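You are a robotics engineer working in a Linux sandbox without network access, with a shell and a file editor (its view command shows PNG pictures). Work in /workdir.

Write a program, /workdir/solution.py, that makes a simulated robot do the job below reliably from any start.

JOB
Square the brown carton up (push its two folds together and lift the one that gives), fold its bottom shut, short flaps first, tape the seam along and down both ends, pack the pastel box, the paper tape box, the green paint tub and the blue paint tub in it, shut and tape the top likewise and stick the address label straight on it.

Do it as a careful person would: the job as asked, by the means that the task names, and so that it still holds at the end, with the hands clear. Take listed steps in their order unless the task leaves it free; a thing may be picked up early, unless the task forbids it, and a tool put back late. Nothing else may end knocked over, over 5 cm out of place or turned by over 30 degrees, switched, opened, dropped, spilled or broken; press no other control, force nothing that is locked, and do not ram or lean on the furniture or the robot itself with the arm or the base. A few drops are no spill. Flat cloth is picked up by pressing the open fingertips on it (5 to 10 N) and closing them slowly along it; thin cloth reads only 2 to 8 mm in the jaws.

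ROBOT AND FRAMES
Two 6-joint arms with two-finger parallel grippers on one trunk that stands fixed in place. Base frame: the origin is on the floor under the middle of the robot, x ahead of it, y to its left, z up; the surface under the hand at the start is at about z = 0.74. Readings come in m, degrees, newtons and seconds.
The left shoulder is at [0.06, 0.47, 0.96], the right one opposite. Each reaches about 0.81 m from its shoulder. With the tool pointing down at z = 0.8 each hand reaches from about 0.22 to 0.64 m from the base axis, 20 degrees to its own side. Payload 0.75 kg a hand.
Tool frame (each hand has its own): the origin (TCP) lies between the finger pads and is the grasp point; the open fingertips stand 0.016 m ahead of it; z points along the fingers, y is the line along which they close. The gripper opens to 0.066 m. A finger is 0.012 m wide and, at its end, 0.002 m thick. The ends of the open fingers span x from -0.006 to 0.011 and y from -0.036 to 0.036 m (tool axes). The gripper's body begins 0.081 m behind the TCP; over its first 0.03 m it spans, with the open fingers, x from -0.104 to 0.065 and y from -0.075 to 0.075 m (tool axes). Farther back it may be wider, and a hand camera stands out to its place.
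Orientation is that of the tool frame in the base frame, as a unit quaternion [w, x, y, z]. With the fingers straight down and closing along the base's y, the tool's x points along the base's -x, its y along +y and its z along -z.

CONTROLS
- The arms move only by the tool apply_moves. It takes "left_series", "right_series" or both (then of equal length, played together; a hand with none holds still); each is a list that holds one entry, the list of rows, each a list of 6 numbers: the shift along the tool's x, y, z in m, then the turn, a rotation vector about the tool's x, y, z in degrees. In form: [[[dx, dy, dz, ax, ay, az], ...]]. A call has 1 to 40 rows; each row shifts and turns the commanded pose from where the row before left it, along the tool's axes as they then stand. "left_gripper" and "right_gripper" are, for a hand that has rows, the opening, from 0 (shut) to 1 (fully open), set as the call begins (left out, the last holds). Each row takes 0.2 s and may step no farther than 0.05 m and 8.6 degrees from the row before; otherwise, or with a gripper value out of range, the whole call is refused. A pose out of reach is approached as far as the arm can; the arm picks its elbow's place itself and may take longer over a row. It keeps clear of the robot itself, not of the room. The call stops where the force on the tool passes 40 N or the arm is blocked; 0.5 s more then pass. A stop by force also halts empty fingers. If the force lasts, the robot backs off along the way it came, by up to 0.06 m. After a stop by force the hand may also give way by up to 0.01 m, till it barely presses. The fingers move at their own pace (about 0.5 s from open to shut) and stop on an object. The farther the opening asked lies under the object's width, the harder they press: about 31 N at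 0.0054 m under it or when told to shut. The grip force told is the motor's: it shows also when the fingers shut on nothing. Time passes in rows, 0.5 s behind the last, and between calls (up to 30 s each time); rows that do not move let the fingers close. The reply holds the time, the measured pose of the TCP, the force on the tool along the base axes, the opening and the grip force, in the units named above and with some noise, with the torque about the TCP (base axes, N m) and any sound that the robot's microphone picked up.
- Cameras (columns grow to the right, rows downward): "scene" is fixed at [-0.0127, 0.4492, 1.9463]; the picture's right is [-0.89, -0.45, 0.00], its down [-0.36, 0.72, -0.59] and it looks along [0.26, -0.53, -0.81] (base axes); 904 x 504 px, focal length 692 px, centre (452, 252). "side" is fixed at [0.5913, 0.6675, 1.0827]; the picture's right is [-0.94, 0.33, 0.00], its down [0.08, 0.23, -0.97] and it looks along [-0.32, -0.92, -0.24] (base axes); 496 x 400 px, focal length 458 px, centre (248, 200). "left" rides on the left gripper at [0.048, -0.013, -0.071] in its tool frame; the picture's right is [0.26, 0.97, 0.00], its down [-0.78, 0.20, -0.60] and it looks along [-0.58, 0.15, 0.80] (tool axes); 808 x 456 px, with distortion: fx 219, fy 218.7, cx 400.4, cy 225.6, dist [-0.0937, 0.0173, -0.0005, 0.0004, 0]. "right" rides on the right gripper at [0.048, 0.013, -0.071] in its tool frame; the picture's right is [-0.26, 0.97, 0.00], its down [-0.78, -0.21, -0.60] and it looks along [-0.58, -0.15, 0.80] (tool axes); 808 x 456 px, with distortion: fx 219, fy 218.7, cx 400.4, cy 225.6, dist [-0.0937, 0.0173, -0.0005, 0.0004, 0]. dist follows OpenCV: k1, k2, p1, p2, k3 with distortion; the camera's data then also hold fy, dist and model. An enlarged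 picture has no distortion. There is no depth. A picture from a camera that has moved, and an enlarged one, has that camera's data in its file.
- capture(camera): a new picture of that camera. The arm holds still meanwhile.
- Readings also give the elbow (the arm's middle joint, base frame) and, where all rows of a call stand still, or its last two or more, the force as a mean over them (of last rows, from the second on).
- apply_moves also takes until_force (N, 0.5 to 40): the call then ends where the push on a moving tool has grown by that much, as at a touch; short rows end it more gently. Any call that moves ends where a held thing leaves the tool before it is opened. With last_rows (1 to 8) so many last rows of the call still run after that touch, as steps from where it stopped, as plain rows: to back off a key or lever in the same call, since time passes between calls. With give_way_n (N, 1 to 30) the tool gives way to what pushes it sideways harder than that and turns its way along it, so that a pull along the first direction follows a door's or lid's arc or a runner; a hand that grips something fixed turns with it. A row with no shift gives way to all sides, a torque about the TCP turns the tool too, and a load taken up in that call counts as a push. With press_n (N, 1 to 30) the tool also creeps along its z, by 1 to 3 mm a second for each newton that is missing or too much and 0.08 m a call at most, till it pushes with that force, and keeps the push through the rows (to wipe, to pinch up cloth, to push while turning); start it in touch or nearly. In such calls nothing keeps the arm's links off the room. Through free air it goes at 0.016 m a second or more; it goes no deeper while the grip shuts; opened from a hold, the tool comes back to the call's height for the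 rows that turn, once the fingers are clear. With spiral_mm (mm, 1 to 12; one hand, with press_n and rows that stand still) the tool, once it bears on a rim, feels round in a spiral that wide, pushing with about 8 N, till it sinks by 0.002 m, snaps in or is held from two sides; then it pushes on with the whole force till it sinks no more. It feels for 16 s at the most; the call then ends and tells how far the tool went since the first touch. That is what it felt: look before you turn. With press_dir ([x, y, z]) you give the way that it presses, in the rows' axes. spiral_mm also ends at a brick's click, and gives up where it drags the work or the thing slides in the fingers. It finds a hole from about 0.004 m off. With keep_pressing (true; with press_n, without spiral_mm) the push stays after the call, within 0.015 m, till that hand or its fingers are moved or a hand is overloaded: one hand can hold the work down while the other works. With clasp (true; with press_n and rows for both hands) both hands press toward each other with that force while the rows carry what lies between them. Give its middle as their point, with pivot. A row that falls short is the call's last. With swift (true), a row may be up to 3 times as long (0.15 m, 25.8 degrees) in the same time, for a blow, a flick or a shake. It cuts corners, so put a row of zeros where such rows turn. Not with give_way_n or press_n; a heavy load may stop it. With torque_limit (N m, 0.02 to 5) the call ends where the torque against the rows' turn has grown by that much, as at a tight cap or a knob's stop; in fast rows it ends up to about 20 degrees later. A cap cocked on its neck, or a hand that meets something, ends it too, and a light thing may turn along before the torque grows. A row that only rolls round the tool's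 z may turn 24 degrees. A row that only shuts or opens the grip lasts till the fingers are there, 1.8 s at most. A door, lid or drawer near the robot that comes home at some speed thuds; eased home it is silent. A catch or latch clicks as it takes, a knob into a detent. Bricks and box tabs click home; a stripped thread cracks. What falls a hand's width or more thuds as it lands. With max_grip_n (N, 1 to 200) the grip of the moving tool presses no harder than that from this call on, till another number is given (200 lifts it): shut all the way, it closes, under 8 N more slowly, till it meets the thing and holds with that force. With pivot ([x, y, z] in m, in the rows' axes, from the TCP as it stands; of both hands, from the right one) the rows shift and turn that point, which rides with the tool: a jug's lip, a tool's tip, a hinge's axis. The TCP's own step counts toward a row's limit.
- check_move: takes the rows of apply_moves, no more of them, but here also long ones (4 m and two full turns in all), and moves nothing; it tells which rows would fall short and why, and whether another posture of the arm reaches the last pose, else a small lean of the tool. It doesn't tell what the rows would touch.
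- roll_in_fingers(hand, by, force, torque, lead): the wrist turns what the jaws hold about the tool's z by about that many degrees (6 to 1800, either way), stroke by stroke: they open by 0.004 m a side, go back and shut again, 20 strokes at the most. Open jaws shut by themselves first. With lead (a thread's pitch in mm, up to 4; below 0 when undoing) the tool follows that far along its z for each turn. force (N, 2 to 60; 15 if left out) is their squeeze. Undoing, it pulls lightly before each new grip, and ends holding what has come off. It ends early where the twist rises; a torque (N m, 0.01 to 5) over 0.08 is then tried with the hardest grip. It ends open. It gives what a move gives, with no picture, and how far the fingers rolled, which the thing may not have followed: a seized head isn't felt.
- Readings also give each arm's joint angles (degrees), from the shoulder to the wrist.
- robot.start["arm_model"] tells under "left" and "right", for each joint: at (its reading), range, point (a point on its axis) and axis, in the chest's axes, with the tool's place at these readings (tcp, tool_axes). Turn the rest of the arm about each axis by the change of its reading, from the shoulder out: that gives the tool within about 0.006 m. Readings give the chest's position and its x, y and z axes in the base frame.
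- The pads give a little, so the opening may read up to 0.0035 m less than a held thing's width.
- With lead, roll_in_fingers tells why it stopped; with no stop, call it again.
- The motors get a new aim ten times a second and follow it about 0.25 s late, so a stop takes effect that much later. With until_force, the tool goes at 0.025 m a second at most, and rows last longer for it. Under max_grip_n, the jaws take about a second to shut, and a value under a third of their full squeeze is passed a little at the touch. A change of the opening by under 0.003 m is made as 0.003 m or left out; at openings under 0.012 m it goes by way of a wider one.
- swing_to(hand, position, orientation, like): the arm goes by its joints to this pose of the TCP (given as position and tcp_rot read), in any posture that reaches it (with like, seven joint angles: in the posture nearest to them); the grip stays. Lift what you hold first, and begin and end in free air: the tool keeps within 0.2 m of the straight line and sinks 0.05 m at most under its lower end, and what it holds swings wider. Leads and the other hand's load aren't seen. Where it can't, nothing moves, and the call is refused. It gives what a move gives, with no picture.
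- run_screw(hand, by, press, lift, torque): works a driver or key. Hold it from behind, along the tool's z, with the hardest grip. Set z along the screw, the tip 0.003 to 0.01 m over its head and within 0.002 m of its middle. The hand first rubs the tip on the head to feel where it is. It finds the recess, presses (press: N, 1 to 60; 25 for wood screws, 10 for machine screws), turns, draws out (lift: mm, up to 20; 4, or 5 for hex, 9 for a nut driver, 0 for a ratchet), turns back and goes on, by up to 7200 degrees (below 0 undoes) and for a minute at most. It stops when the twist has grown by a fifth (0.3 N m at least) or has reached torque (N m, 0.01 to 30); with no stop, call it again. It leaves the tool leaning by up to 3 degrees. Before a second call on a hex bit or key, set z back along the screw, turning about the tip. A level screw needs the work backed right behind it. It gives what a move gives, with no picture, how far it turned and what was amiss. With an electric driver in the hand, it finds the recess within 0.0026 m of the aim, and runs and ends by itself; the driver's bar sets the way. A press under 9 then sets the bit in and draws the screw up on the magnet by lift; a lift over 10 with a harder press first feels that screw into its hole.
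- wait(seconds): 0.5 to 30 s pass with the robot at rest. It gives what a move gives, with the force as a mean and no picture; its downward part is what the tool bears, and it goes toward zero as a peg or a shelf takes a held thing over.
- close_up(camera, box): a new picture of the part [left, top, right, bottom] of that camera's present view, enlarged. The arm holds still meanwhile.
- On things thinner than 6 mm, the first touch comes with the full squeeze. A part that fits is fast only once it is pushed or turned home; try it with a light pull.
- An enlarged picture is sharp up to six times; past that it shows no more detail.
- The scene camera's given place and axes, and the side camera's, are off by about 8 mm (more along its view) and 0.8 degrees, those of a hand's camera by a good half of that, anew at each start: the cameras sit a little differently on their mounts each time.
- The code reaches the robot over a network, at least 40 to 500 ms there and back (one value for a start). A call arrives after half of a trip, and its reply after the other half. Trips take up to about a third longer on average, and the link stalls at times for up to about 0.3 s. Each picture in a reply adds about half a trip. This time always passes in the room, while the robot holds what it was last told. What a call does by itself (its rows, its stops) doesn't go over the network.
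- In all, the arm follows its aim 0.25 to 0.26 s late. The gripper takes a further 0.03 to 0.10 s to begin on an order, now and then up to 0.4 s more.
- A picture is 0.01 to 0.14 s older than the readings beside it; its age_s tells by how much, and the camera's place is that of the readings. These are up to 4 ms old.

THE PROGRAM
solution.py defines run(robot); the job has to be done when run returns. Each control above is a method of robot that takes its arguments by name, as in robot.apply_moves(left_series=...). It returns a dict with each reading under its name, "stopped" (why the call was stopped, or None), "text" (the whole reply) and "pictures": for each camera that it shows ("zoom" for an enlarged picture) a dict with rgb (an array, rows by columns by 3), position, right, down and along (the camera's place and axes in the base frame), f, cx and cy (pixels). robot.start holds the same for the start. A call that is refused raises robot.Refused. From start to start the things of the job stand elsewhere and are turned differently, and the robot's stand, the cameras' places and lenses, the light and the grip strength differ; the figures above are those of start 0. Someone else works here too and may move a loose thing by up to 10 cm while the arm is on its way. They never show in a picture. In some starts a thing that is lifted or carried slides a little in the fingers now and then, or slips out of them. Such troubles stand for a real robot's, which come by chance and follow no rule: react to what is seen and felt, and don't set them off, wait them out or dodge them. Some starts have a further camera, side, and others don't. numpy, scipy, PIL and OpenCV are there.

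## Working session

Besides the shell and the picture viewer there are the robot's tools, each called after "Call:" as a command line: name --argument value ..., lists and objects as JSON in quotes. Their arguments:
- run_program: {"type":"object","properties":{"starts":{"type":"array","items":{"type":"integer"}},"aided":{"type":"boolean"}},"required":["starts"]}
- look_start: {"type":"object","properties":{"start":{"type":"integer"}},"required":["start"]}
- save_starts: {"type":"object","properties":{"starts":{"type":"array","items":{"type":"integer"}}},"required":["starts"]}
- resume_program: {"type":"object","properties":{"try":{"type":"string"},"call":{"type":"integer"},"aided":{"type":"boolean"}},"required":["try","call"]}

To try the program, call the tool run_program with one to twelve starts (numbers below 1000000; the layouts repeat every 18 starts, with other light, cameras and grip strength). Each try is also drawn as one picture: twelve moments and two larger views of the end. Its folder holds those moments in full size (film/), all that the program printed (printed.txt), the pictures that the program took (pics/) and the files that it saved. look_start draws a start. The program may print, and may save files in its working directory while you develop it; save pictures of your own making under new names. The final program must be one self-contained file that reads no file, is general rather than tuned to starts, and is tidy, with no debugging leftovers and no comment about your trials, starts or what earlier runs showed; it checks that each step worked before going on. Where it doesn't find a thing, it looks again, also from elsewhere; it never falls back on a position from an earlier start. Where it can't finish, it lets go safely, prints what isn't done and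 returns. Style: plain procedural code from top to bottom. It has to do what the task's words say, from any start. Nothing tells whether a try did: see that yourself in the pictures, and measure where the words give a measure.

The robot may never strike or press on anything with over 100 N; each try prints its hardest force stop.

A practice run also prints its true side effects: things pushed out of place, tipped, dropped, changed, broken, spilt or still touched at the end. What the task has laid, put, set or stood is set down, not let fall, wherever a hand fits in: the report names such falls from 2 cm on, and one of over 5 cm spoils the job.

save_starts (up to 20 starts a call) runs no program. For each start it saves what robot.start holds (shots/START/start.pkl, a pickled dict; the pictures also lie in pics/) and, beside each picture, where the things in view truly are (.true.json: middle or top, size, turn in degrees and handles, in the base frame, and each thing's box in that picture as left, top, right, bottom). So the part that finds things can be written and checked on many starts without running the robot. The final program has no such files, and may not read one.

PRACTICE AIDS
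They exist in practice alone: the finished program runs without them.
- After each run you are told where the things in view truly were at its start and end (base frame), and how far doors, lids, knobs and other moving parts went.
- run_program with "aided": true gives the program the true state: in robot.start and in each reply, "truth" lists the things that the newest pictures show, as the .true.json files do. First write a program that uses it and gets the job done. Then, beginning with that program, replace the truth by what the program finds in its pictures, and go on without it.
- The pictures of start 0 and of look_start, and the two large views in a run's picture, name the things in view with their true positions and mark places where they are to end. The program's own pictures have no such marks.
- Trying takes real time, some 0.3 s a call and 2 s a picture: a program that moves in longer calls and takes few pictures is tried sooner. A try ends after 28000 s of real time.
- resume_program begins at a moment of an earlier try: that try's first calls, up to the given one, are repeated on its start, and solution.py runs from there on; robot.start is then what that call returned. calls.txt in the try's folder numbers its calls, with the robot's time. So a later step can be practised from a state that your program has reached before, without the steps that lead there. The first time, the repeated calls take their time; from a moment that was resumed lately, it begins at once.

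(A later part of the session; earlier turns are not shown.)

```bash
cd /workdir; cat src/b_vision.py
```

```text
# ------------------------------------------------------------------ seeing

FINGER = [(0.017, (-0.007, 0.012), (-0.001, 0.004)), (-0.03, (-0.022, 0.016), (0, 0.028)), (-0.065, (-0.05, 0.01), (0, 0.04))]


def finger(side, gap):
    """Points along the edges of a finger, in tool axes."""
    rings = np.array([[V(x, side * (gap / 2 + y), z) for x in xs for y in ys] for z, xs, ys in FINGER])
    return np.linspace(rings[:-1], rings[1:], 6).reshape(-1, 3)


def prepare(name, raw):
    """A picture without its distortion, with the readings that place its camera."""
    rgb = raw['rgb']
    K = np.array([[raw['f'], 0, raw['cx']], [0, raw.get('fy', raw['f']), raw['cy']], [0, 0, 1]])
    if 'dist' in raw:
        plain = K + np.array([[0, 0, 44], [0, 0, 24], [0, 0, 0]])
        size = rgb.shape[1] + 88, rgb.shape[0] + 48
        maps = cv2.initUndistortRectifyMap(K, np.array(raw['dist'], float), None, plain, size, cv2.CV_32FC1)
        rgb, K = cv2.remap(rgb, *maps, cv2.INTER_CUBIC), plain
    pic = dict(name=name, rgb=cv2.GaussianBlur(rgb.astype(np.float32), (0, 0), 0.6), K=K, q=S.get(('read', name)),
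               told=(np.array(raw['position']), np.c_[raw['right'], raw['down'], raw['along']]))
    place(pic)
    free = np.uint8(rgb.max(2) > 0)
    if name in HANDS:
        p, R = fk(name, joints(name))
        for s in (-1, 1):
            paint(free, project(pic, finger(s, S['gap', name]) @ R.T + p), 0)
    pic['free'] = cv2.erode(free, np.ones((5, 5))).astype(np.float32)
    return pic


def place(pic):
    """Put the camera where the calibration says that it truly is."""
    name, (eye, M) = pic['name'], pic['told']
    mount = S.get(('mount', name), np.zeros(6))
    p, R, p1, R1 = 0, np.eye(3), 0, np.eye(3)
    if name in HANDS:
        (p, R), (p1, R1) = fk(name, pic['q']), fk(name, pic['q'] + S['offset', name])
    pic['eye'] = p1 + R1 @ (R.T @ (eye - p) + mount[3:] / 1000)
    pic['lens'] = pic['K'] @ (R1 @ turned(mount[:3]) @ R.T @ M).T
    return pic


def picture(name):
    return prepare(name, call('capture', camera=name)['pictures'][name])


def project(pic, points):
    w = (points - pic['eye']) @ pic['lens'].T
    return w[..., :2] / np.maximum(w[..., 2:], 0.005)


def paint(image, corners, value):
    cv2.fillConvexPoly(image, np.int32(cv2.convexHull(np.float32(np.clip(corners, -20000, 20000))) * 8), value, shift=3)


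def sample(image, uv, order=1):
    return map_coordinates(image, [uv[..., 1], uv[..., 0]], order=order, cval=np.nan)


def grid(low, high, z, cell):
    x, y = np.meshgrid(np.arange(low[0], high[0], cell), np.arange(low[1], high[1], cell))
    return np.dstack([x, y, np.full_like(x, z)])


def balance(pics):
    """Take the colour cast of a camera from the grey table."""
    points = grid((0.25, -0.5), (0.6, 0.2), TABLE, 0.005)
    rgb = np.vstack([np.stack([sample(p['rgb'][..., k], project(p, points)).ravel() for k in range(3)], 1) for p in pics])
    rgb = rgb[(rgb.min(1) > 70) & (rgb.max(1) < 250)]
    tint = np.log(rgb / rgb.mean(1, keepdims=True))
    middle = np.zeros(3)
    for width in (0.3, 0.2, 0.12, 0.08):
        middle = np.median(tint[np.abs(tint - middle).max(1) < width], 0)
    S['white', pics[0]['name']] = np.exp(middle).astype(np.float32)


def shade(pic, kind):
    """How much each pixel has of a colour, from 0 to 1."""
    if kind not in pic:
        white = S['white', pic['name']]
        r, g, b = np.minimum(pic['rgb'] / white, 250 / white.max()).transpose(2, 0, 1)
        total = r + g + b + 40
        pic[kind] = np.clip({
            'tan': lambda: (r - b) / np.where(r < 249 / white.max(), 0.2 * total, 25),
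            'green': lambda: (g - np.maximum(r, b)) / total / 0.15,
            'blue': lambda: (b - r - np.maximum(g - b, 0)) / total / 0.1,
            'pink': lambda: (np.minimum(r, b) - g) / total / 0.03 - 0.1,
            'light': lambda: (total - 40) / 765,
        }[kind](), 0, 1)
    return pic[kind]


def solid(corner, a, b, c, step=0.01):
    """Points along the edges of a block, and the edges' directions."""
    points, ways = [], []
    for d, e, f in ((a, b, c), (b, c, a), (c, a, b)):
        size = np.linalg.norm(d)
        n = int(size / step + 0.37)
        line = corner + np.outer(np.arange(n) + 0.5, d) / max(n, 1)
        points += [line, line + e, line + f, line + e + f]
        ways.append(np.tile(d / size, (4 * n, 1)))
    return np.vstack(points), np.vstack(ways), corner + np.array(list(np.ndindex(2, 2, 2))) @ np.array([a, b, c])


def drum(middle, radius, half):
    """The same for an upright cylinder."""
    ring = np.array([V(*cs(angle), 0) for angle in range(0, 360, 5)])
    rims = np.vstack([middle + radius * ring + z * Z for z in (-half, half)])
    sides = np.vstack([middle + radius * ring[::2] + z * Z for z in np.linspace(-half, half, 7)[1:-1]])
    return np.vstack([rims, sides]), np.vstack([np.cross(Z, ring)] * 2 + [np.tile(Z, (len(sides), 1))]), rims


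def carton(shear, low=(0, 0, 0, 0), high=(0, 0, 0, 0)):
    """Walls and flaps about the carton's middle, x along the seam. The flaps go round from the long one at -y; 90 is shut."""
    e = V(*cs(shear), 0)
    folds = [-0.1 * X - 0.07 * e, 0.1 * X - 0.07 * e, 0.1 * X + 0.07 * e, -0.1 * X + 0.07 * e]
    parts = []
    for k in range(4):
        a, side = folds[k], folds[(k + 1) % 4] - folds[k]
        size = 0.14 if k % 2 else 0.2
        out, half = np.cross(side / size, Z), 0.047 if k % 2 else 0.0505
        parts.append(solid(a - half * Z, side, 2 * half * Z, 0.0036 * out))
        for s, angles in ((-1, low), (1, high)):
            co, si = cs(angles[k])
            face = co * out + s * si * Z
            parts.append(solid(a + 0.0025 * side / size + s * half * Z + 0.0018 * (out - face), side * (1 - 0.005 / size),
                               0.0703 * (s * co * Z - si * out), 0.0036 * face))
    return parts


def posed(parts, p, R):
    return [(points @ R.T + p, ways @ R.T, corners @ R.T + p) for points, ways, corners in parts]


def edges(pic, parts, kind, reach):
    """Which points of a model make its outline, the picture's edge nearest to each, and the way across that edge."""
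    points, ways = [np.vstack([part[k] for part in parts]) for k in (0, 1)]
    cover = np.zeros(pic['rgb'].shape[:2], np.uint8)
    for part in parts:
        paint(cover, project(pic, part[2]), 1)
    cover = cover.astype(np.float32)
    uv = project(pic, points)
    out = (project(pic, points + 0.001 * ways) - uv)[:, ::-1] * V(1, -1)
    out /= np.linalg.norm(out, axis=1, keepdims=True) + 1e-9
    out[sample(cover, uv + 2 * out) > sample(cover, uv - 2 * out)] *= -1
    free = (sample(cover, uv + 1.5 * out) < 0.5) & (sample(cover, uv + 5 * out) < 0.5) & (sample(cover, uv - 2 * out) > 0.5)
    which = np.flatnonzero(free & (sample(pic['free'], uv) > 0.5) & ((points - pic['eye']) @ pic['lens'][2] > 0.02))
    uv, out = uv[which], out[which]
    steps = np.arange(-reach - 3, reach + 3.1, 0.5)
    line = uv[:, None] + steps[:, None] * out[:, None]
    colour, light = sample(shade(pic, kind), line), sample(shade(pic, 'light'), line)
    n = len(steps) - 12
    fall = np.nan_to_num(sum(colour[:, k:k + n] - colour[:, k + 7:k + 7 + n] for k in range(6)) / 6)
    fall *= (light[:, 12:] > 0.55 * light[:, :-12]) & (light[:, 12:] > 0.2)
    best = np.clip((fall * (1 - 0.3 * np.abs(steps[6:-6]) / reach)).argmax(1), 1, n - 2)
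    a, b, c = [fall[np.arange(len(uv)), best + k] for k in (-1, 0, 1)]
    off = steps[best + 6] + 0.5 * np.clip((a - c) / (2 * (a - 2 * b + c) - 1e-9), -0.5, 0.5)
    found = b > 0.25
    glare = sample(pic['rgb'].min(2), uv - 3 * out) > 243
    return which[found], (uv + off[:, None] * out)[found], out[found], np.sum(found | ~glare)


def fit(pics, model, x, spread, kind, reaches):
    """Fit the outline of model(x) to the pictures; gives x and the share of the outline that agrees."""
    first, spread = np.array(x, float), np.array(spread, float)

    def misses(z, seen, prior=True):
        parts = model(first + z * spread)
        points = np.vstack([part[0] for part in parts])
        return np.concatenate([((project(pic, points[which]) - at) * out).sum(1)
                               for pic, (which, at, out, _) in zip(pics, seen)] + [z] * prior)

    z = np.zeros(len(first))
    for reach in reaches:
        parts = model(first + z * spread)
        seen = [edges(pic, parts, kind, reach) for pic in pics]
        z = least_squares(misses, z, args=(seen,), loss='cauchy', f_scale=max(0.7, reach / 5), max_nfev=8).x
    return first + z * spread, np.sum(np.abs(misses(z, seen, False)) < 1.5) / max(40, sum(s[3] for s in seen))


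def from_above(pics, kind, points):
    """A colour over a level grid, as the mean of the pictures that show each cell."""
    total, weight = 0, 0.3
    for pic in pics:
        uv = np.float32(project(pic, points))
        free = cv2.remap(pic['free'], uv, None, cv2.INTER_LINEAR)
        total = total + free * cv2.remap(shade(pic, kind), uv, None, cv2.INTER_LINEAR)
        weight = weight + free
    return total / weight


def match(pics, name, base, low, high, yaws, cell):
    """How well, where and how turned a thing's top fits best, when it stands at the height base."""
    pattern, size, height = TOPS[name][:3]
    points = grid(V(*low) - size, V(*high) + size, base + height, cell)
    n = int(size / cell)
    x, y = np.meshgrid(*[np.arange(-n, n + 1) * cell] * 2)
    maps = {kind: from_above(pics, kind, points) for kind, _, _ in pattern(x, y)}
    best = -1, None
    for yaw in yaws:
        co, si = cs(yaw)
        scores = []
        for kind, inside, beside in pattern(co * x + si * y, co * y - si * x):
            inside = np.clip(0.5 - inside / cell, 0, 1)
            beside = np.clip(0.5 - beside / cell, 0, 1) * (1 - inside)
            scores.append(cv2.matchTemplate(maps[kind], np.float32(inside / inside.sum() - beside / beside.sum()), cv2.TM_CCORR))
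        score = np.prod(np.maximum(scores, 0), 0) ** (1 / len(scores))
        i, j = np.unravel_index(score.argmax(), score.shape)
        if score[i, j] > best[0]:
            best = score[i, j], V(*points[i + n, j + n, :2], yaw)
    return best


def oblong(x, y, length, width):
    """The distance from an oblong's outline, below zero inside."""
    return np.maximum(np.abs(x) - length / 2, np.abs(y) - width / 2)


def patch(kind, distance, rim):
    """A shape that has more of a colour than the rim round it."""
    return kind, distance, distance - rim


def pastel_top(x, y):
    bars = lambda first, count: oblong(x + 0.038 - 0.0095 * (first + count / 2), y + 0.009, 0.0095 * count, 0.026)
    return [patch('tan', bars(0, 3), 0.008), patch('green', bars(3, 1), 0.008), patch('blue', bars(4, 3), 0.008)]


def gun_top(x, y):
    roll, handle = np.hypot(x - 0.037, y - 0.010), oblong(x + 0.088, y + 0.015, 0.13, 0.022)
    return [patch('tan', np.abs(roll - 0.0455) - 0.0075, 0.01), patch('blue', roll - 0.037, 0.012), patch('blue', handle, 0.012)]


def label_top(x, y):
    sides = [('light', oblong(x - s * 0.018, y - 0.016, 0.024, 0.058), oblong(x - s * 0.041, y - 0.03, 0.022, 0.086)) for s in (-1, 1)]
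    return sides + [('light', oblong(x, y - 0.033, 0.06, 0.024), oblong(x, y - 0.062, 0.06, 0.034)),
                    ('light', oblong(np.abs(x) - 0.038, y + 0.018, 0.016, 0.01), oblong(np.abs(x) - 0.038, y + 0.003, 0.016, 0.02))]


def tape_box_top(x, y):
    d = oblong(x, y, 0.085, 0.048)
    return [('pink', np.maximum(d, -d - 0.005), np.maximum(-d, d - 0.007))]


# For each thing: the pattern of its top, that pattern's radius and height, the yaws to try and the least good score.
TOPS = {
    'flat carton': (lambda x, y: [patch('tan', oblong(x - 0.07, y, 0.34, 0.24), 0.04)], 0.33, 0.008, range(-135, -44, 5), 0.4),
    'carton': (lambda x, y: [patch('tan', oblong(x, y, 0.24, 0.18), 0.08)], 0.21, 0.0, range(-110, 30, 10), 0.2),
    'pastel box': (pastel_top, 0.056, 0.02, range(0, 360, 10), 0.16),
    'paper tape box': (tape_box_top, 0.06, 0.03, range(0, 180, 8), 0.25),
    'green paint tub': (lambda x, y: [patch('green', np.hypot(x, y) - 0.022, 0.008)], 0.032, 0.041, [0], 0.35),
    'blue paint tub': (lambda x, y: [patch('blue', np.hypot(x, y) - 0.022, 0.008)], 0.032, 0.041, [0], 0.35),
    'tape gun': (gun_top, 0.17, 0.05, range(-30, 61, 5), 0.3),
    'address label': (label_top, 0.095, 0.075, range(-150, -29, 6), 0.17),
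}


def spot(pics, name, base=TABLE, span=0.12):
    """Look for a thing round its last known place; where it is seen, that place is brought up to date."""
    yaws, least = TOPS[name][3:]
    near = S['seen', name][:2]
    at = match(pics, name, base, near - span, near + span, yaws, 0.003)[1]
    score, at = match(pics, name, base, at[:2] - 0.008, at[:2] + 0.008, at[2] + np.arange(-8, 9) if len(yaws) > 1 else yaws, 0.001)
    if score > least:
        S['seen', name] = at
    return score > least


def lying(x, y, yaw, shear, parts=None):
    """The carton lying on a long wall whose middle is at x, y."""
    u, v = axes(yaw)
    co, si = cs(shear)
    return posed(parts or carton(shear), V(x, y, TABLE + 0.0036) + 0.07 * (co * u + si * Z), np.c_[u, Z, -v])


def spot_flat(pics):
    return match(pics, 'flat carton', TABLE, (0.2, -0.4), (0.6, 0.05), TOPS['flat carton'][3], 0.006)[1]


def calibrate(pics):
    """Find the joints' offsets and the cameras' mounts from many views of the flat carton, and its place too."""
    for name in HANDS + ('scene',):
        balance([pic for pic in pics if pic['name'] == name])
    flat = carton(2)

    def model(x):
        S['offset', 'left'], S['mount', 'left'], S['offset', 'right'], S['mount', 'right'], S['mount', 'scene'] = x[3:].reshape(5, 6)
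        for pic in pics:
            place(pic)
        return lying(*x[:3], 2, flat)

    spread = [0.05, 0.05, 10] + ([3] * 6 + [0.4] * 3 + [5] * 3) * 2 + [0.8] * 3 + [10] * 3
    x, share = fit(pics, model, np.r_[spot_flat(pics), np.zeros(30)], spread, 'tan', (40, 30, 20, 12, 7, 4, 3))
    model(x)
    return x[:3], share
```

```bash
cd /workdir; cat src/c_goods.py src/d_square.py
```

```text
# ----------------------------------------------------------- getting ready

SIDE = {'left': 1, 'right': -1}
STAND = 0.833
CARRY = 0.935
BITE = 0.013
# Length, width and height of the goods, and where they wait on the robot's stand.
GOODS = {
    'pastel box': (0.09, 0.052, 0.02, (0.02, 0.04)),
    'paper tape box': (0.085, 0.048, 0.03, (0.1, 0.04)),
    'green paint tub': (0.044, 0.044, 0.041, (0.02, -0.07)),
    'blue paint tub': (0.044, 0.044, 0.041, (0.1, -0.07)),
}
# Poses (x, y, z, yaw, pitch, roll) that see the flat carton from all round, with every joint moving.
VIEWS = {
    'right': [(0.42, -0.25, 0.95, 140, 20, -30), (0.26, -0.46, 0.96, 60, 45, 15), (0.27, -0.47, 0.98, 55, 45, 165),
              (0.2, -0.24, 0.96, 10, 45, 45), (0.26, -0.03, 0.95, -40, 45, -30), (0.21, -0.07, 0.96, -40, 45, 150)],
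    'left': [(0.45, 0.12, 0.96, -105, 55, 0), (0.23, 0.18, 1.02, -75, 60, -30), (0.24, -0.03, 0.95, -50, 45, 135),
             (0.21, -0.1, 0.95, -25, 50, 0), (0.29, 0.1, 0.97, -75, 60, -135), (0.43, 0.17, 0.97, -100, 65, 180)],
}


def stretch(h, p, R):
    return np.linalg.norm(p - 0.2 * R[:, 2] - shoulder(h))


def drawn_in(h, p, R):
    """The pose, moved level toward the shoulder as far as the arm needs."""
    inward = -axes(heading(p - 0.2 * R[:, 2] - shoulder(h)))[0]
    while stretch(h, p, R) > 0.59:
        p = p + 0.005 * inward
    return p, R


def rise(h, z, **options):
    p, R = goal(h)
    if p[2] < z - 0.005:
        go(h, drawn_in(h, V(*p[:2], z), R), **options)


def rest(*hands):
    for h in hands:
        home = V(0.3, 0.36 * SIDE[h], 1.05)
        if np.linalg.norm(goal(h)[0] - home) > 0.005:
            rise(h, 1.0)
            swing(h, (home, aim(-20 * SIDE[h])), grip=OPEN)


def look_at(h, point, distance, yaw, pitch, roll=0):
    R = aim(yaw, pitch, roll)
    swing(h, drawn_in(h, point - distance * R[:, 2], R))
    return picture(h)


def get_ready():
    """Calibrate arms and cameras on the flat carton."""
    for attempt in range(3):
        rest(*HANDS)
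        pics = [picture('scene')]
        for h, views in VIEWS.items():
            for view in views:
                swing(h, (V(*view[:3]), aim(*view[3:])))
                pics.append(picture(h))
            rest(h)
        S['seen', 'flat carton'], share = calibrate(pics)
        wait(0.5)
        relax(*HANDS)
        if share > 0.6:
            return
    raise Failed('the flat carton was not made out')


def survey(names, attempt=0):
    """Find the rough places of things on the left half of the table."""
    rest('right')
    rise('left', 1.0)
    pics = [picture('scene')]
    for x, y in ((0.44, 0.1), (0.28, 0.0)):
        pics.append(look_at('left', V(x, y, TABLE), 0.28, -20 - 25 * (attempt % 3), 15 * (x > 0.4) + 10 * (attempt % 2)))
    for name in names:
        S['seen', name] = match(pics, name, TABLE, (0.17, -0.35), (0.68, 0.3), TOPS[name][3], 0.003)[1]


# --------------------------------------------------------------- the goods

def clearance(points, name):
    """How near some points come to the stand, the label, its feeder and the other goods."""
    label = S['seen', 'address label']
    blocks = [(V(0, 0, 0), 0.34, 1.0, 0.1), (label, 0.06, 0.09, 0.08), (label + 0.038 * axes(label[2])[1], 0.12, 0.118, 0.08)]
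    blocks += [(S['seen', other], *GOODS[other][:3]) for other in GOODS if other != name]
    gaps = []
    for at, length, width, height in blocks:
        x, y, z = ((points - V(*at[:2], TABLE)) @ rot(Z, at[2])).T
        gaps.append(np.maximum(np.hypot(x, y) - width / 2 if length == width else oblong(x, y, length, width), z - height).min())
    return min(gaps)


def plan_grip(name):
    """The hand, pitch and axes with which a thing on the table is best taken, and the room that the hand then has."""
    x, y, yaw = S['seen', name]
    body = [V(x, y, z) for x, z in ((0.045, -0.055), (0.065, -0.06), (-0.104, -0.095)) for y in (-0.03, 0, 0.03)]
    hand = np.vstack([finger(-1, OPEN), finger(1, OPEN), body])
    tip = V(x, y, TABLE + GOODS[name][2] - BITE)
    best = np.inf, None
    for h in HANDS:
        out = heading(tip - shoulder(h))
        ways = (yaw, yaw + 180) if 'box' in name else out + np.arange(-90, 91, 15)
        for tilt, pitch, way in product((0, -6, 6), range(0, 36, 5), ways):
            p, R = put(tip, rot(axes(way)[0], tilt) @ aim(way, pitch))
            cost = pitch + 0.1 * abs(wrap(way - out)) + 2 * abs(tilt)
            if cost < best[0] and stretch(h, p + 0.05 * Z, R) < 0.594 and ik(h, p, R) is not None:
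                room = clearance(hand @ R.T + p, name)
                best = min(best, (cost + 5000 * max(0.008 - room, 0), (h, pitch, R, room)), key=lambda plan: plan[0])
    if best[1] is None:
        raise Failed('the %s is out of reach' % name)
    return best[1]


def slide(h, start, end, force, grip, part=TIP):
    """Press on a thing at one (point, axes) and draw it over the table to another."""
    swing(h, drawn_in(h, *put(V(*start[0][:2], CARRY), start[1])), grip=grip)
    go(h, put(start[0] + 0.012 * Z, start[1], part))
    settle(h)
    go(h, put(*start, part), step=0.005)
    S['push', h] = -force * Z
    go(h)
    go(h, put(*end, part), step=0.008, turn=2)
    S['push', h] = 0 * Z
    shift(h, 0.04 * Z, step=0.01)
    rise(h, CARRY)


def pull_clear(h, name, R):
    """Draw a box that is hemmed in to where there is more room."""
    top = V(*S['seen', name][:2], TABLE + GOODS[name][2])
    free = max((top + 0.04 * axes(way)[0] for way in range(0, 360, 30)), key=lambda p: clearance(p[None], name))
    slide(h, (top, R), (free, R), 5, 0)


def find(h, name, base, attempt):
    """Look at a thing from close by, following it till it lies before the fingers."""
    for _ in range(3):
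        top = V(*S['seen', name][:2], base + TOPS[name][2])
        far = np.linalg.norm((top - shoulder(h))[:2])
        pitch = np.clip(250 * (far - 0.52), 0, 40) + 15 * (attempt % 2)
        if not spot([look_at(h, top, 0.15, heading(top - shoulder(h)) + 30 * (attempt % 3) * SIDE[h], pitch)], name, base):
            return False
        if np.linalg.norm(S['seen', name][:2] - top[:2]) < 0.06:
            return True
    return False


def holds(h, width):
    return abs(S['gap', h] - width + 0.001) < 0.004


def grasp(h, name, base, R):
    """Check a thing's place from just above it, take it and lift it. False if it has moved or did not come along."""
    _, width, height, _ = GOODS[name]
    before = S['seen', name]
    above = put(V(*before[:2], base + height + 0.03), R)
    swing(h, drawn_in(h, V(*above[0][:2], CARRY), above[1]), grip=OPEN)
    go(h, above)
    if spot([picture(h)], name, base, 0.03) and np.linalg.norm(S['seen', name][:2] - before[:2]) < 0.015:
        x, y, yaw = S['seen', name]
        p, R = put(V(x, y, base + height - BITE), rot(Z, wrap(yaw - before[2], 180)) @ R)
        go(h, (p + 0.025 * Z, R))
        settle(h)
        go(h, (p, R), step=0.01)
        if lag(h)[2] < 0.007:
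            go(h, grip=0, hold=4, max_grip_n=12)
            if holds(h, width):
                go(h, (p + 0.05 * Z, R), step=0.01)
                rise(h, CARRY)
                if holds(h, width):
                    return True
        go(h, grip=OPEN, hold=1)
    rise(h, CARRY)
    return False


def park(name):
    """Set one of the goods on the stand, out of the carton's way."""
    _, width, height, slot = GOODS[name]
    for attempt in range(8):
        h = min(HANDS, key=lambda h: np.linalg.norm(S['seen', name][:2] - shoulder(h)[:2]))
        rest(*set(HANDS) - {h})
        if not find(h, name, TABLE, attempt):
            survey([name], attempt + 1)
            continue
        h, pitch, R, room = plan_grip(name)
        rest(*set(HANDS) - {h})
        if room < 0.004 and 'box' in name and attempt < 3:
            pull_clear(h, name, R)
            continue
        if not grasp(h, name, TABLE, R):
            continue
        p, R = put(V(*slot, STAND + height - BITE), aim(-90 * SIDE[h], pitch))
        swing(h, (V(*p[:2], CARRY), R))
        if not holds(h, width):
            survey([name], attempt)
            continue
        go(h, (p + 0.015 * Z, R))
        settle(h)
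        go(h, (p - 0.001 * Z, R), step=0.005)
        go(h, grip=OPEN, hold=2)
        rise(h, CARRY)
        S['seen', name] = V(*slot, 90)
        return
    raise Failed('the %s could not be taken' % name)


def clear_table():
    if not any(find_gun(attempt) for attempt in range(3)):
        raise Failed('the tape gun was not found')
    survey(list(GOODS) + ['address label'])
    for name in sorted(GOODS, key=lambda name: -GOODS[name][2]):
        park(name)
    rest(*HANDS)
# ------------------------------------------------------ squaring the carton

def both(pose, *args):
    return {h: pose(h, *args) for h in HANDS}


def see_lying(pics, shears):
    """The middle of the wall that the carton lies on, its yaw and how far the carton stands open."""
    x, y, yaw = S['seen', 'flat carton']
    fits = [fit(pics, lambda x: lying(*x), [x, y, yaw, shear], [0.01, 0.02, 5, 15], 'tan', (25, 15, 8, 4, 3)) for shear in shears]
    (x, y, yaw, shear), share = max(fits, key=lambda found: found[1])
    if share < 0.45:
        return None
    S['seen', 'flat carton'] = V(x, y, yaw)
    return V(x, y, TABLE), yaw, shear


def look_round(middle, attempt, hands=HANDS):
    """Pictures of the carton from both sides and from the scene camera."""
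    for h in hands:
        rise(h, middle[2] + 0.16)
    views = {h: aim(-(65 + 12 * attempt) * SIDE[h], 38) for h in hands}
    for h, R in views.items():
        swing(h, drawn_in(h, middle - R @ V(-0.05, 0, 0.27 + 0.01 * attempt), R), grip=OPEN)
    return [picture(name) for name in hands + ('scene',)]


def find_lying(shears):
    for attempt in range(4):
        pics = look_round(V(*S['seen', 'flat carton'][:2], TABLE + 0.05) - 0.04 * Y, attempt)
        if attempt or max(shears) < 10:
            S['seen', 'flat carton'] = spot_flat(pics)
        found = see_lying(pics, shears if attempt == 0 else range(2, 100, 16))
        if found:
            return found
    raise Failed('the carton was not made out')


def bring_flat():
    """Draw the flat carton to where both arms reach its folds, clear of the label and the gun."""
    label, gun = S['seen', 'address label'], S['seen', 'tape gun']
    y = min(-0.13, label[1] - 0.2) if label[0] < 0.5 else -0.13
    target = V(0.32, max(y, gun[1] + 0.35), TABLE)
    for attempt in range(4):
        c, yaw, shear = find_lying([2])
        if np.linalg.norm(c - target) < 0.02 and abs(yaw + 90) < 6 or attempt == 3 or shear > 10:
            return c, yaw
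        rest('left')
        slide('right', (c + 0.08 * axes(yaw)[0] + 0.0075 * Z, aim(yaw + 90)), (target - 0.08 * Y + 0.0075 * Z, aim(0)), 8, OPEN)
        S['seen', 'flat carton'] = V(*target[:2], -90)


def at_fold(h, c, yaw, shear, out=0.0, up=0.0):
    """The edge of the shut fingertips in the crease of a fold. Past square the carton rises on its left."""
    (u, v), tilt = axes(yaw), np.clip(0.7 * (shear - 90), 0, 30)
    if h == 'left':
        (co, si), length, R = cs(180 - tilt), 0.2, aim(yaw, 40 + 1.5 * tilt, -90)
    else:
        (co, si), length, R = cs(shear - tilt), 0.14, aim(yaw + 180, 30 + 0.3 * shear, 90)
    fold = c - 0.01 * v + (0.1 + length * co - SIDE[h] * out) * u + (0.0036 + length * si - 0.0005 * SIDE[h] + up) * Z
    return put(fold, R, TIP + 0.002 * Y * np.sign(R[2, 1]))


def push_folds(c, yaw, shear, attempt):
    """Push the two folds together and lift the right one, on past square, since the card springs back."""
    u = axes(yaw)[0]
    up = {'left': (0, 0, 0.001, -0.001)[attempt % 4], 'right': (0, 0.0015, 0, -0.0015)[attempt % 4]}
    pose = lambda h, angle, out=0.0, above=0.0: at_fold(h, c, yaw, angle, out, above + up[h])
    arc = lambda angles: {h: [pose(h, angle) for angle in angles] for h in HANDS}
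    for h in HANDS:
        swing(h, pose(h, shear, 0.025, 0.08), grip=0)
    move(both(pose, shear, 0.015, 0.008), max_grip_n=200)
    move(both(pose, shear, 0.008), step=0.004)
    settle(*HANDS, within=0.0008)
    move(both(pose, shear, -0.001), step=0.003)
    opened = True
    if shear < 12:
        for force, angle in ((9, 2), (14, 2), (14, 7), (10, 14), (6, 25), (3, 35), (0, 42)):
            for h in HANDS:
                S['push', h] = force * (1 + 0.1 * attempt) * SIDE[h] * u
            move(both(pose, angle), step=0.004, hold=1)
        opened = (lag('right') - lag('left')) @ u < 0.008
        shear = 42
    if opened:
        move(arc(np.r_[np.arange(shear + 5, 90, 8), 95, 103, 111, 119, 126, 133]), step=0.008)
        wait(45)
        move(arc([126, 119, 111, 103, 96, 90, 82]), step=0.008)
    else:
        move(arc([33, 25, 14, 2]), step=0.005)
    away = lambda h, out, up: (goal(h)[0] - out * SIDE[h] * u + up * Z, None)
    move({h: [away(h, 0.03, 0.005), away(h, 0.06, 0.08)] for h in HANDS}, step=0.012)


def square_up():
    c, yaw = bring_flat()
    shear = 2
    for attempt in range(6):
        push_folds(c, yaw, shear, attempt)
        c, yaw, shear = S['tube'] = find_lying([80, 2, 20, 50])
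        if shear > 70:
            return
    raise Failed('the carton did not stay square')
```

```bash
cd /workdir; cat src/e_carton.py src/f_tape.py
```

```text
# ------------------------------------------------------ the standing carton

ON_FLAPS, ON_BOTTOM = 0.861, 0.7923
LID = 0.0523
LOW = V(0.010, 0, 0.016)
# Where the carton is worked on (x, y, yaw), bottom up and top up.
WORK = {ON_FLAPS: V(0.31, -0.12, -15), ON_BOTTOM: V(0.338, -0.13, -25)}


def frame():
    """The standing carton's middle, its yaw, and its axes along and across the seam."""
    x, y, yaw = S['seen', 'carton']
    return (V(x, y, S['level']), yaw) + axes(yaw)


def standing(short, x, y, yaw, shear, right, left):
    low = (0 if S['level'] == ON_FLAPS else 90,) * 4
    return posed(carton(shear, low, (right, short, left, short)), V(x, y, S['level']), rot(Z, yaw))


def find_carton(short, long, hands=HANDS):
    """Look at the standing carton, whose upper flaps should be at these angles. Gives the long flaps' true angles."""
    for attempt in range(4):
        pics = look_round(frame()[0], attempt, hands)
        at, guesses = S['seen', 'carton'], [(short, long)]
        if attempt:
            at = match(pics, 'carton', S['level'], at[:2] - 0.13, at[:2] + 0.13, at[2] + np.arange(-30, 31, 10), 0.006)[1]
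            guesses += [(0, min(long, 0)), (95, min(long, 0)), (95, 52)]
        fits = [fit(pics, lambda x: standing(a, *x), [*at, 88, b, b], [0.02, 0.02, 10, 4, 12, 12], 'tan', (30, 18, 10, 5, 3))
                for a, b in guesses]
        x, share = max(fits, key=lambda found: found[1])
        if share > 0.52:
            S['seen', 'carton'] = x[:3]
            return x[4:]
    raise Failed('the carton was not made out')


def clasp(pose, start, end, lift):
    """Squeeze the carton between the open hands, lift it, turn it and set it down: pose(hand, point, share done, gap)."""
    inward = lambda h, done: pose(h, start, done, 0)[0] - pose(h, start, done, 1)[0]
    for h in HANDS:
        swing(h, pose(h, start + 0.13 * Z, 0, 0.04), grip=OPEN)
    move({h: [pose(h, start, 0, gap) for gap in (0.035, 0.022)] for h in HANDS})
    settle(*HANDS)
    gap = 0.003
    move(both(pose, start, 0, gap), step=0.004)
    for force in (4, 6, 8):
        for h in HANDS:
            S['push', h] = force * inward(h, 0.5)
        move(both(pose, start, 0, gap), hold=1)
        gap -= np.mean([lag(h) @ inward(h, 0) for h in HANDS])
    first, last = V(*start[:2], lift), V(*end[:2], lift)
    move(both(pose, first, 0, gap), step=0.006)
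    move({h: [pose(h, first + (last - first) * t, t, gap) for t in np.linspace(0, 1, 19)] for h in HANDS}, turn=5.1)
    move(both(pose, end + 0.025 * Z, 1, gap), step=0.012)
    move(both(pose, end - 0.001 * Z, 1, gap), step=0.004)
    for h in HANDS:
        S['push', h] = 0 * Z
    move({h: [pose(h, end + up * Z, 1, gap) for up, gap in ((0, 0.02), (0.04, 0.045), (0.17, 0.045))] for h in HANDS}, step=0.015)


def stand_up():
    """Turn the lying carton onto its top flaps, by its short walls."""
    c, yaw, shear = S['tube']
    u, v = axes(yaw)

    def pose(h, point, done, gap):
        R = rot(u, -90 * done) @ aim(yaw + 90 - 90 * SIDE[h], 90, -90 * SIDE[h])
        return put(point - SIDE[h] * (0.1036 + gap) * u, R)

    first = c + 0.09 * Z + 0.09 / np.tan(np.radians(shear)) * u - 0.012 * v
    last = V(0.315, -0.14, ON_FLAPS + 0.012)
    clasp(pose, first, last, 0.92)
    S['level'], S['seen', 'carton'], S['long'] = ON_FLAPS, V(*(last - 0.0164 * v)[:2], yaw), 0
    find_carton(0, 0)


def fold_short():
    """Push the short flaps in, and pinch each to its wall for a while, so that it springs back no farther than level."""
    c, yaw, u, v = frame()

    def pose(h, inside, up):
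        R = aim(yaw + 90 - 90 * SIDE[h], 22, -90 * SIDE[h])
        inner = TIP + OPEN / 2 * Y * np.sign(R[2, 1])
        return put(c - SIDE[h] * (0.1018 - inside) * u + (0.047 + up) * Z, R, inner)

    arc = [(r * cs(angle)[1] - 0.002 * cs(angle)[0], r * cs(angle)[0]) for angle, r in ((-15, 0.055), (0, 0.055), (25, 0.052), (50, 0.046), (75, 0.041))]
    for h in HANDS:
        swing(h, pose(h, -0.03, 0.1), grip=OPEN)
    move(both(pose, *arc[0]))
    settle(*HANDS)
    move({h: [pose(h, *at) for at in arc + [(0.04, 0), (0.0375, -0.016)]] for h in HANDS}, step=0.007)
    for gap in (0.04, 0.025, 0.015):
        set_jaws(gap, max_grip_n=200)
    wait(20)
    set_jaws(OPEN)
    move({h: [pose(h, 0.04, 0.03), pose(h, 0.02, 0.11)] for h in HANDS}, step=0.012)


def bring_carton(short, long):
    """Draw the carton by a long flap to where both arms can work on it."""
    target = WORK[S['level']]
    for attempt in range(3):
        if np.linalg.norm((S['seen', 'carton'] - target) / V(0.012, 0.015, 5)) < 1:
            return
        pinch = lambda x, y, yaw: (V(x, y, S['level'] + 0.09) - 0.072 * axes(yaw)[1], aim(yaw, 0, 180))
        here = S['seen', 'carton']
        p, R = pinch(*here)
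        swing('right', (p + 0.07 * Z, R), grip=0.045)
        settle('right')
        go('right', (p, R), step=0.015)
        go('right', grip=0, hold=2)
        go('right', *[pinch(*(here + (target - here) * t)) for t in np.linspace(0, 1, 9)], step=0.01, turn=3)
        go('right', grip=0.04, hold=1)
        shift('right', 0.08 * Z)
        S['seen', 'carton'] = target
        find_carton(short, long)


def fold_long(start):
    """Push both long flaps shut at once and let the creases set. False if they met the short flaps."""
    c, yaw, u, v = frame()

    def pose(h, angle, out=0.0, up=0.0):
        (co, si), r = cs(angle), 0.055 - 0.012 * np.clip(angle / 90, 0, 1)
        point = c + SIDE[h] * (0.0718 - r * si + 0.002 * co + out) * v + (0.0505 + r * co + 0.002 * si + up) * Z
        return put(point, aim(yaw - 90 * SIDE[h], 56), LOW)

    start = 1.25 * start - 18
    for h in HANDS:
        swing(h, pose(h, start, 0.025, 0.1), grip=OPEN)
    move(both(pose, start, 0.025))
    settle(*HANDS)
    move({h: [pose(h, angle) for angle in np.linspace(start, 30, 8)] for h in HANDS}, step=0.008)
    free = (lag('left') - lag('right')) @ v < 0.015
    if free:
        move({h: [pose(h, angle) for angle in (45, 60, 75, 90)] for h in HANDS}, step=0.008)
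        S['push', 'left'] = S['push', 'right'] = -8 * Z
        move(both(pose, 90))
        wait(20)
        S['push', 'left'] = S['push', 'right'] = 0 * Z
    move({h: [pose(h, 90, 0.01, 0.05), pose(h, 90, 0.06, 0.12)] if free else [pose(h, start, 0.025), pose(h, start, 0.025, 0.1)] for h in HANDS}, step=0.012)
    return free


def fold_shut():
    """Fold the upper flaps, the short ones first. The long ones spring half open again."""
    long = S['long']
    for attempt in range(3):
        fold_short()
        find_carton(95, long)
        if S['level'] == ON_FLAPS:
            bring_carton(95, long)
        free = fold_long(long)
        long = find_carton(95, 52 if free else long)
        if long.min() > 35:
            return
        long = long.min()
    raise Failed('the flaps did not fold')


def flip():
    """Turn the carton end over end, by its long walls."""
    c, yaw, u, _ = frame()

    def pose(h, point, done, gap):
        way = yaw * (1 - done)
        v = axes(way)[1]
        R = rot(v, 25 - 180 * done) @ aim(way - 90 * SIDE[h], 82 + 20 * done, 180)
        return put(point + SIDE[h] * (0.0736 + gap) * v, R)

    end = V(0.305, -0.125, ON_BOTTOM)
    clasp(pose, c - 0.008 * u - 0.017 * Z, end + 0.008 * X + 0.017 * Z, 0.945)
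    S['level'], S['seen', 'carton'] = ON_BOTTOM, V(*end[:2], 0)
    find_carton(0, 0)


def splay():
    """Bend the long top flaps outward, to make room for the hand, and draw the carton to its place by them."""
    def pose(h, at, angle, r=0.058, up=0.0):
        co, si = cs(angle)
        point = V(*at[:2], ON_BOTTOM + 0.0505 + r * co + up) + SIDE[h] * (0.0718 + r * si) * axes(at[2])[1]
        return point, aim(at[2] - 90 * SIDE[h], max(angle, 15), -90 * SIDE[h])

    here, target = S['seen', 'carton'], WORK[ON_BOTTOM]
    for h in HANDS:
        swing(h, pose(h, here, 8, 0.058, 0.07), grip=0.05)
    settle(*HANDS)
    move(both(pose, here, 8), step=0.01)
    set_jaws(0, max_grip_n=200)
    move({h: [pose(h, here, angle) for angle in np.linspace(15, 82, 8)] for h in HANDS}, step=0.008)
    wait(20)
    move({h: [pose(h, here, angle) for angle in (70, 60, 48)] for h in HANDS}, step=0.01)
    move({h: [pose(h, here + (target - here) * t, 48) for t in np.linspace(0, 1, 7)] for h in HANDS}, step=0.01)
    set_jaws(0.03)
    move({h: [pose(h, target, 48, 0.1), pose(h, target, 48, 0.1, 0.07)] for h in HANDS}, step=0.015)
    S['seen', 'carton'] = target
    S['long'] = find_carton(0, -47).min()
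# ------------------------------------------------------------------- taping

# In the gun's own axes: its roller, its nose, the middle of its roll, and where the handle is taken.
ROLLER, NOSE, ROLL, HANDLE = V(0.1415, -0.051, 0), V(0.153, -0.015, -0.029), V(0.037, 0.010, 0), V(-0.055, -0.015, -0.002)
HANDLE_WIDTH = 0.0227


def find_gun(attempt):
    """Look for the gun, from afar unless its place is known, and then from above its handle."""
    if attempt or ('seen', 'tape gun') not in S:
        pics = [picture('scene'), look_at('right', V(0.42, -0.5, TABLE), 0.3, 25 * (attempt % 3), 10)]
        S['seen', 'tape gun'] = match(pics, 'tape gun', TABLE, (0.22, -0.72), (0.62, -0.28), TOPS['tape gun'][3], 0.004)[1]
    for _ in range(3):
        x, y, yaw = S['seen', 'tape gun']
        if not spot([look_at('right', V(x, y, TABLE + 0.05) - 0.03 * axes(yaw)[0], 0.2, yaw, 10, 180)], 'tape gun'):
            return False
        if np.linalg.norm(S['seen', 'tape gun'][:2] - (x, y)) < 0.03:
            return True
    return False


def see_hang():
    """Where the fingers hold the gun and how far it has swung in them, from the outline of its roll. False if it isn't there."""
    pic, (p, R) = picture('right'), S['at', 'right']

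    def model(x):
        G = R @ aim(0, x[3], 180).T
        return posed([drum(ROLL, 0.053, 0.024)], p - G @ x[:3], G)

    x, share = fit([pic], model, [-0.06, -0.015, -0.007, 50], [0.008, 0.003, 0.003, 4], 'tan', (40, 30, 18, 10, 5, 3))
    S['hang'] = V(x[0], HANDLE[1], x[2]), x[3]
    return share > 0.35 and abs(x[3] - 50) < 10 and abs(x[0] + 0.06) < 0.015


def take_gun():
    """Lift the gun with a light grip, so that it swings till its handle rests against the hand, and then hold it fast."""
    rise('right', 1.0)
    for attempt in range(5):
        if not find_gun(attempt):
            continue
        x, y, yaw = S['seen', 'tape gun']
        S.setdefault('gun home', V(x, y, yaw))
        p, R = V(x, y, TABLE + 0.029) + rot(Z, yaw) @ HANDLE, aim(yaw, 10, 180)
        go('right', (p - 0.05 * R[:, 2], R), grip=0.06)
        settle('right')
        go('right', (p, R), step=0.012)
        if lag('right')[2] < 0.007:
            go('right', grip=0, hold=5, max_grip_n=12)
        if holds('right', HANDLE_WIDTH):
            S['load', 'right'], S['hang'] = 0.35, (HANDLE, 50)
            go('right', *gun_arc(S['seen', 'tape gun'])[::-1], (p + 0.2 * Z, R), step=0.012)
            set_jaws(0, ['right'], max_grip_n=200)
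            if holds('right', HANDLE_WIDTH) and see_hang():
                return
            lay_gun()
        go('right', grip=0.06, hold=2)
        rise('right', 1.0)
    raise Failed('the tape gun could not be taken')


def gun_arc(at):
    """The hand's way down to the table when the gun's nose rests on it."""
    G, arm = rot(Z, at[2]), V(S['hang'][0][0], *HANDLE[1:]) - NOSE
    return [(V(*at[:2], TABLE + 0.029) + G @ (NOSE + rot(Y, angle) @ arm), aim(at[2], 10, 180)) for angle in range(40, -1, -8)]


def lay_gun():
    arc = gun_arc(S['gun home'])
    p, R = arc[0]
    swing('right', (p + 0.08 * Z, R))
    go('right', (p + 0.01 * Z, R), step=0.015)
    go('right', *arc, step=0.012, max_grip_n=15)
    S['load', 'right'], S['seen', 'tape gun'] = 0.0, S['gun home']
    go('right', grip=0.06, hold=2)
    shift('right', -0.1 * R[:, 2])


def gun_pose(along, up, lean, aside=0.0):
    """The hand's pose that has the roller so far along the seam and above the lid, the gun leaning so far from level."""
    c, _, u, v = frame()
    co, si = cs(lean)
    x, y = co * u - si * Z, si * u + co * Z
    G, (held, swung) = np.c_[x, y, np.cross(x, y)], S['hang']
    return c + along * u + aside * v + (LID + up) * Z + G @ (held - ROLLER), G @ aim(0, swung, 180)


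def roll(*way):
    """Take the roller through places (along, up, lean); gives the sounds that were heard."""
    S['heard'] = []
    go('right', *[gun_pose(*at) for at in way], step=0.005, turn=2)
    return S['heard']


def hold_lid(point, R, force):
    """Press the long flaps shut with the left hand."""
    swing('left', put(point + 0.08 * Z, R, LOW), grip=OPEN)
    settle('left')
    go('left', put(point, R, LOW), step=0.008)
    for share in (0.7, 1, 1.25):
        S['push', 'left'] = -share * force * Z
        go('left', hold=3)
        if share >= 1 and lag('left')[2] < 0.002:
            return


def let_lid():
    S['push', 'left'] = 0 * Z
    shift('left', 0.06 * Z, step=0.008)


def touch_wall(alongs, up, lean):
    """Bring the roller up to an end wall till the tape is heard to take."""
    for along in alongs:
        if 'rip' in roll((along, up, lean)) or S['gap', 'right'] > S['gun gap'] + 0.0006:
            break
    return along


def lay_tape():
    """Tape up the far end, along the seam and down the near end, and cut. Gives the rips heard on each of the three."""
    c, yaw, u, v = frame()
    top = c + LID * Z
    S['gun gap'] = S['gap', 'right']
    hold_lid(top - 0.06 * u, aim(yaw, 40), 18)
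    swing('right', gun_pose(0.13, 0.06, 100, -0.13))
    go('right', gun_pose(0.135, 0.0, 104, -0.06), gun_pose(0.13, -0.045, 110), step=0.012)
    settle('right')
    along = touch_wall(np.arange(0.108, 0.08, -0.005), -0.045, 110)
    far = S['heard'] + roll((along, -0.025, 110), (along + 0.002, -0.005, 110))
    roll((0.106, 0.012, 108), (0.1, 0.024, 102), (0.088, 0.024, 95), (0.088, 0.012, 92))
    S['push', 'right'] = -4 * Z
    lid = roll((0.06, 0.012, 86), (0.04, 0.012, 82))
    let_lid()
    shift('left', 0.1 * v - 0.02 * u)
    hold_lid(top + 0.056 * v, aim(yaw - 90, 50), 14)
    lid = lid + roll((0, 0.012, 76), (-0.05, 0.012, 66), (-0.095, 0.012, 50))
    S['push', 'right'] = 0 * Z
    roll((-0.12, 0.013, 46), (-0.135, 0.01, 42), (-0.135, -0.015, 36), (-0.112, -0.015, 36))
    along = touch_wall(np.arange(-0.106, -0.088, 0.004), -0.02, 36)
    near = S['heard'] + roll((along, -0.035, 36), (along, -0.045, 36))
    for lean in (46, 54, 62):
        if 'snap' in roll((along, -0.045, lean)):
            break
    roll((-0.15, -0.04, lean))
    go('right', gun_pose(-0.15, 0.05, lean), step=0.015)
    let_lid()
    shift('left', 0.08 * v + 0.04 * Z)
    go('right', gun_pose(-0.1, 0.08, 60, -0.18))
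    return [sounds.count('rip') for sounds in (far, lid, near)]


def tape_seam():
    for attempt in range(3):
        take_gun()
        find_carton(95, 52, ('left',))
        far, lid, near = lay_tape()
        lay_gun()
        if find_carton(95, 90).min() > 80 and far and lid > 5 and near:
            return
    raise Failed('the tape did not take')
```

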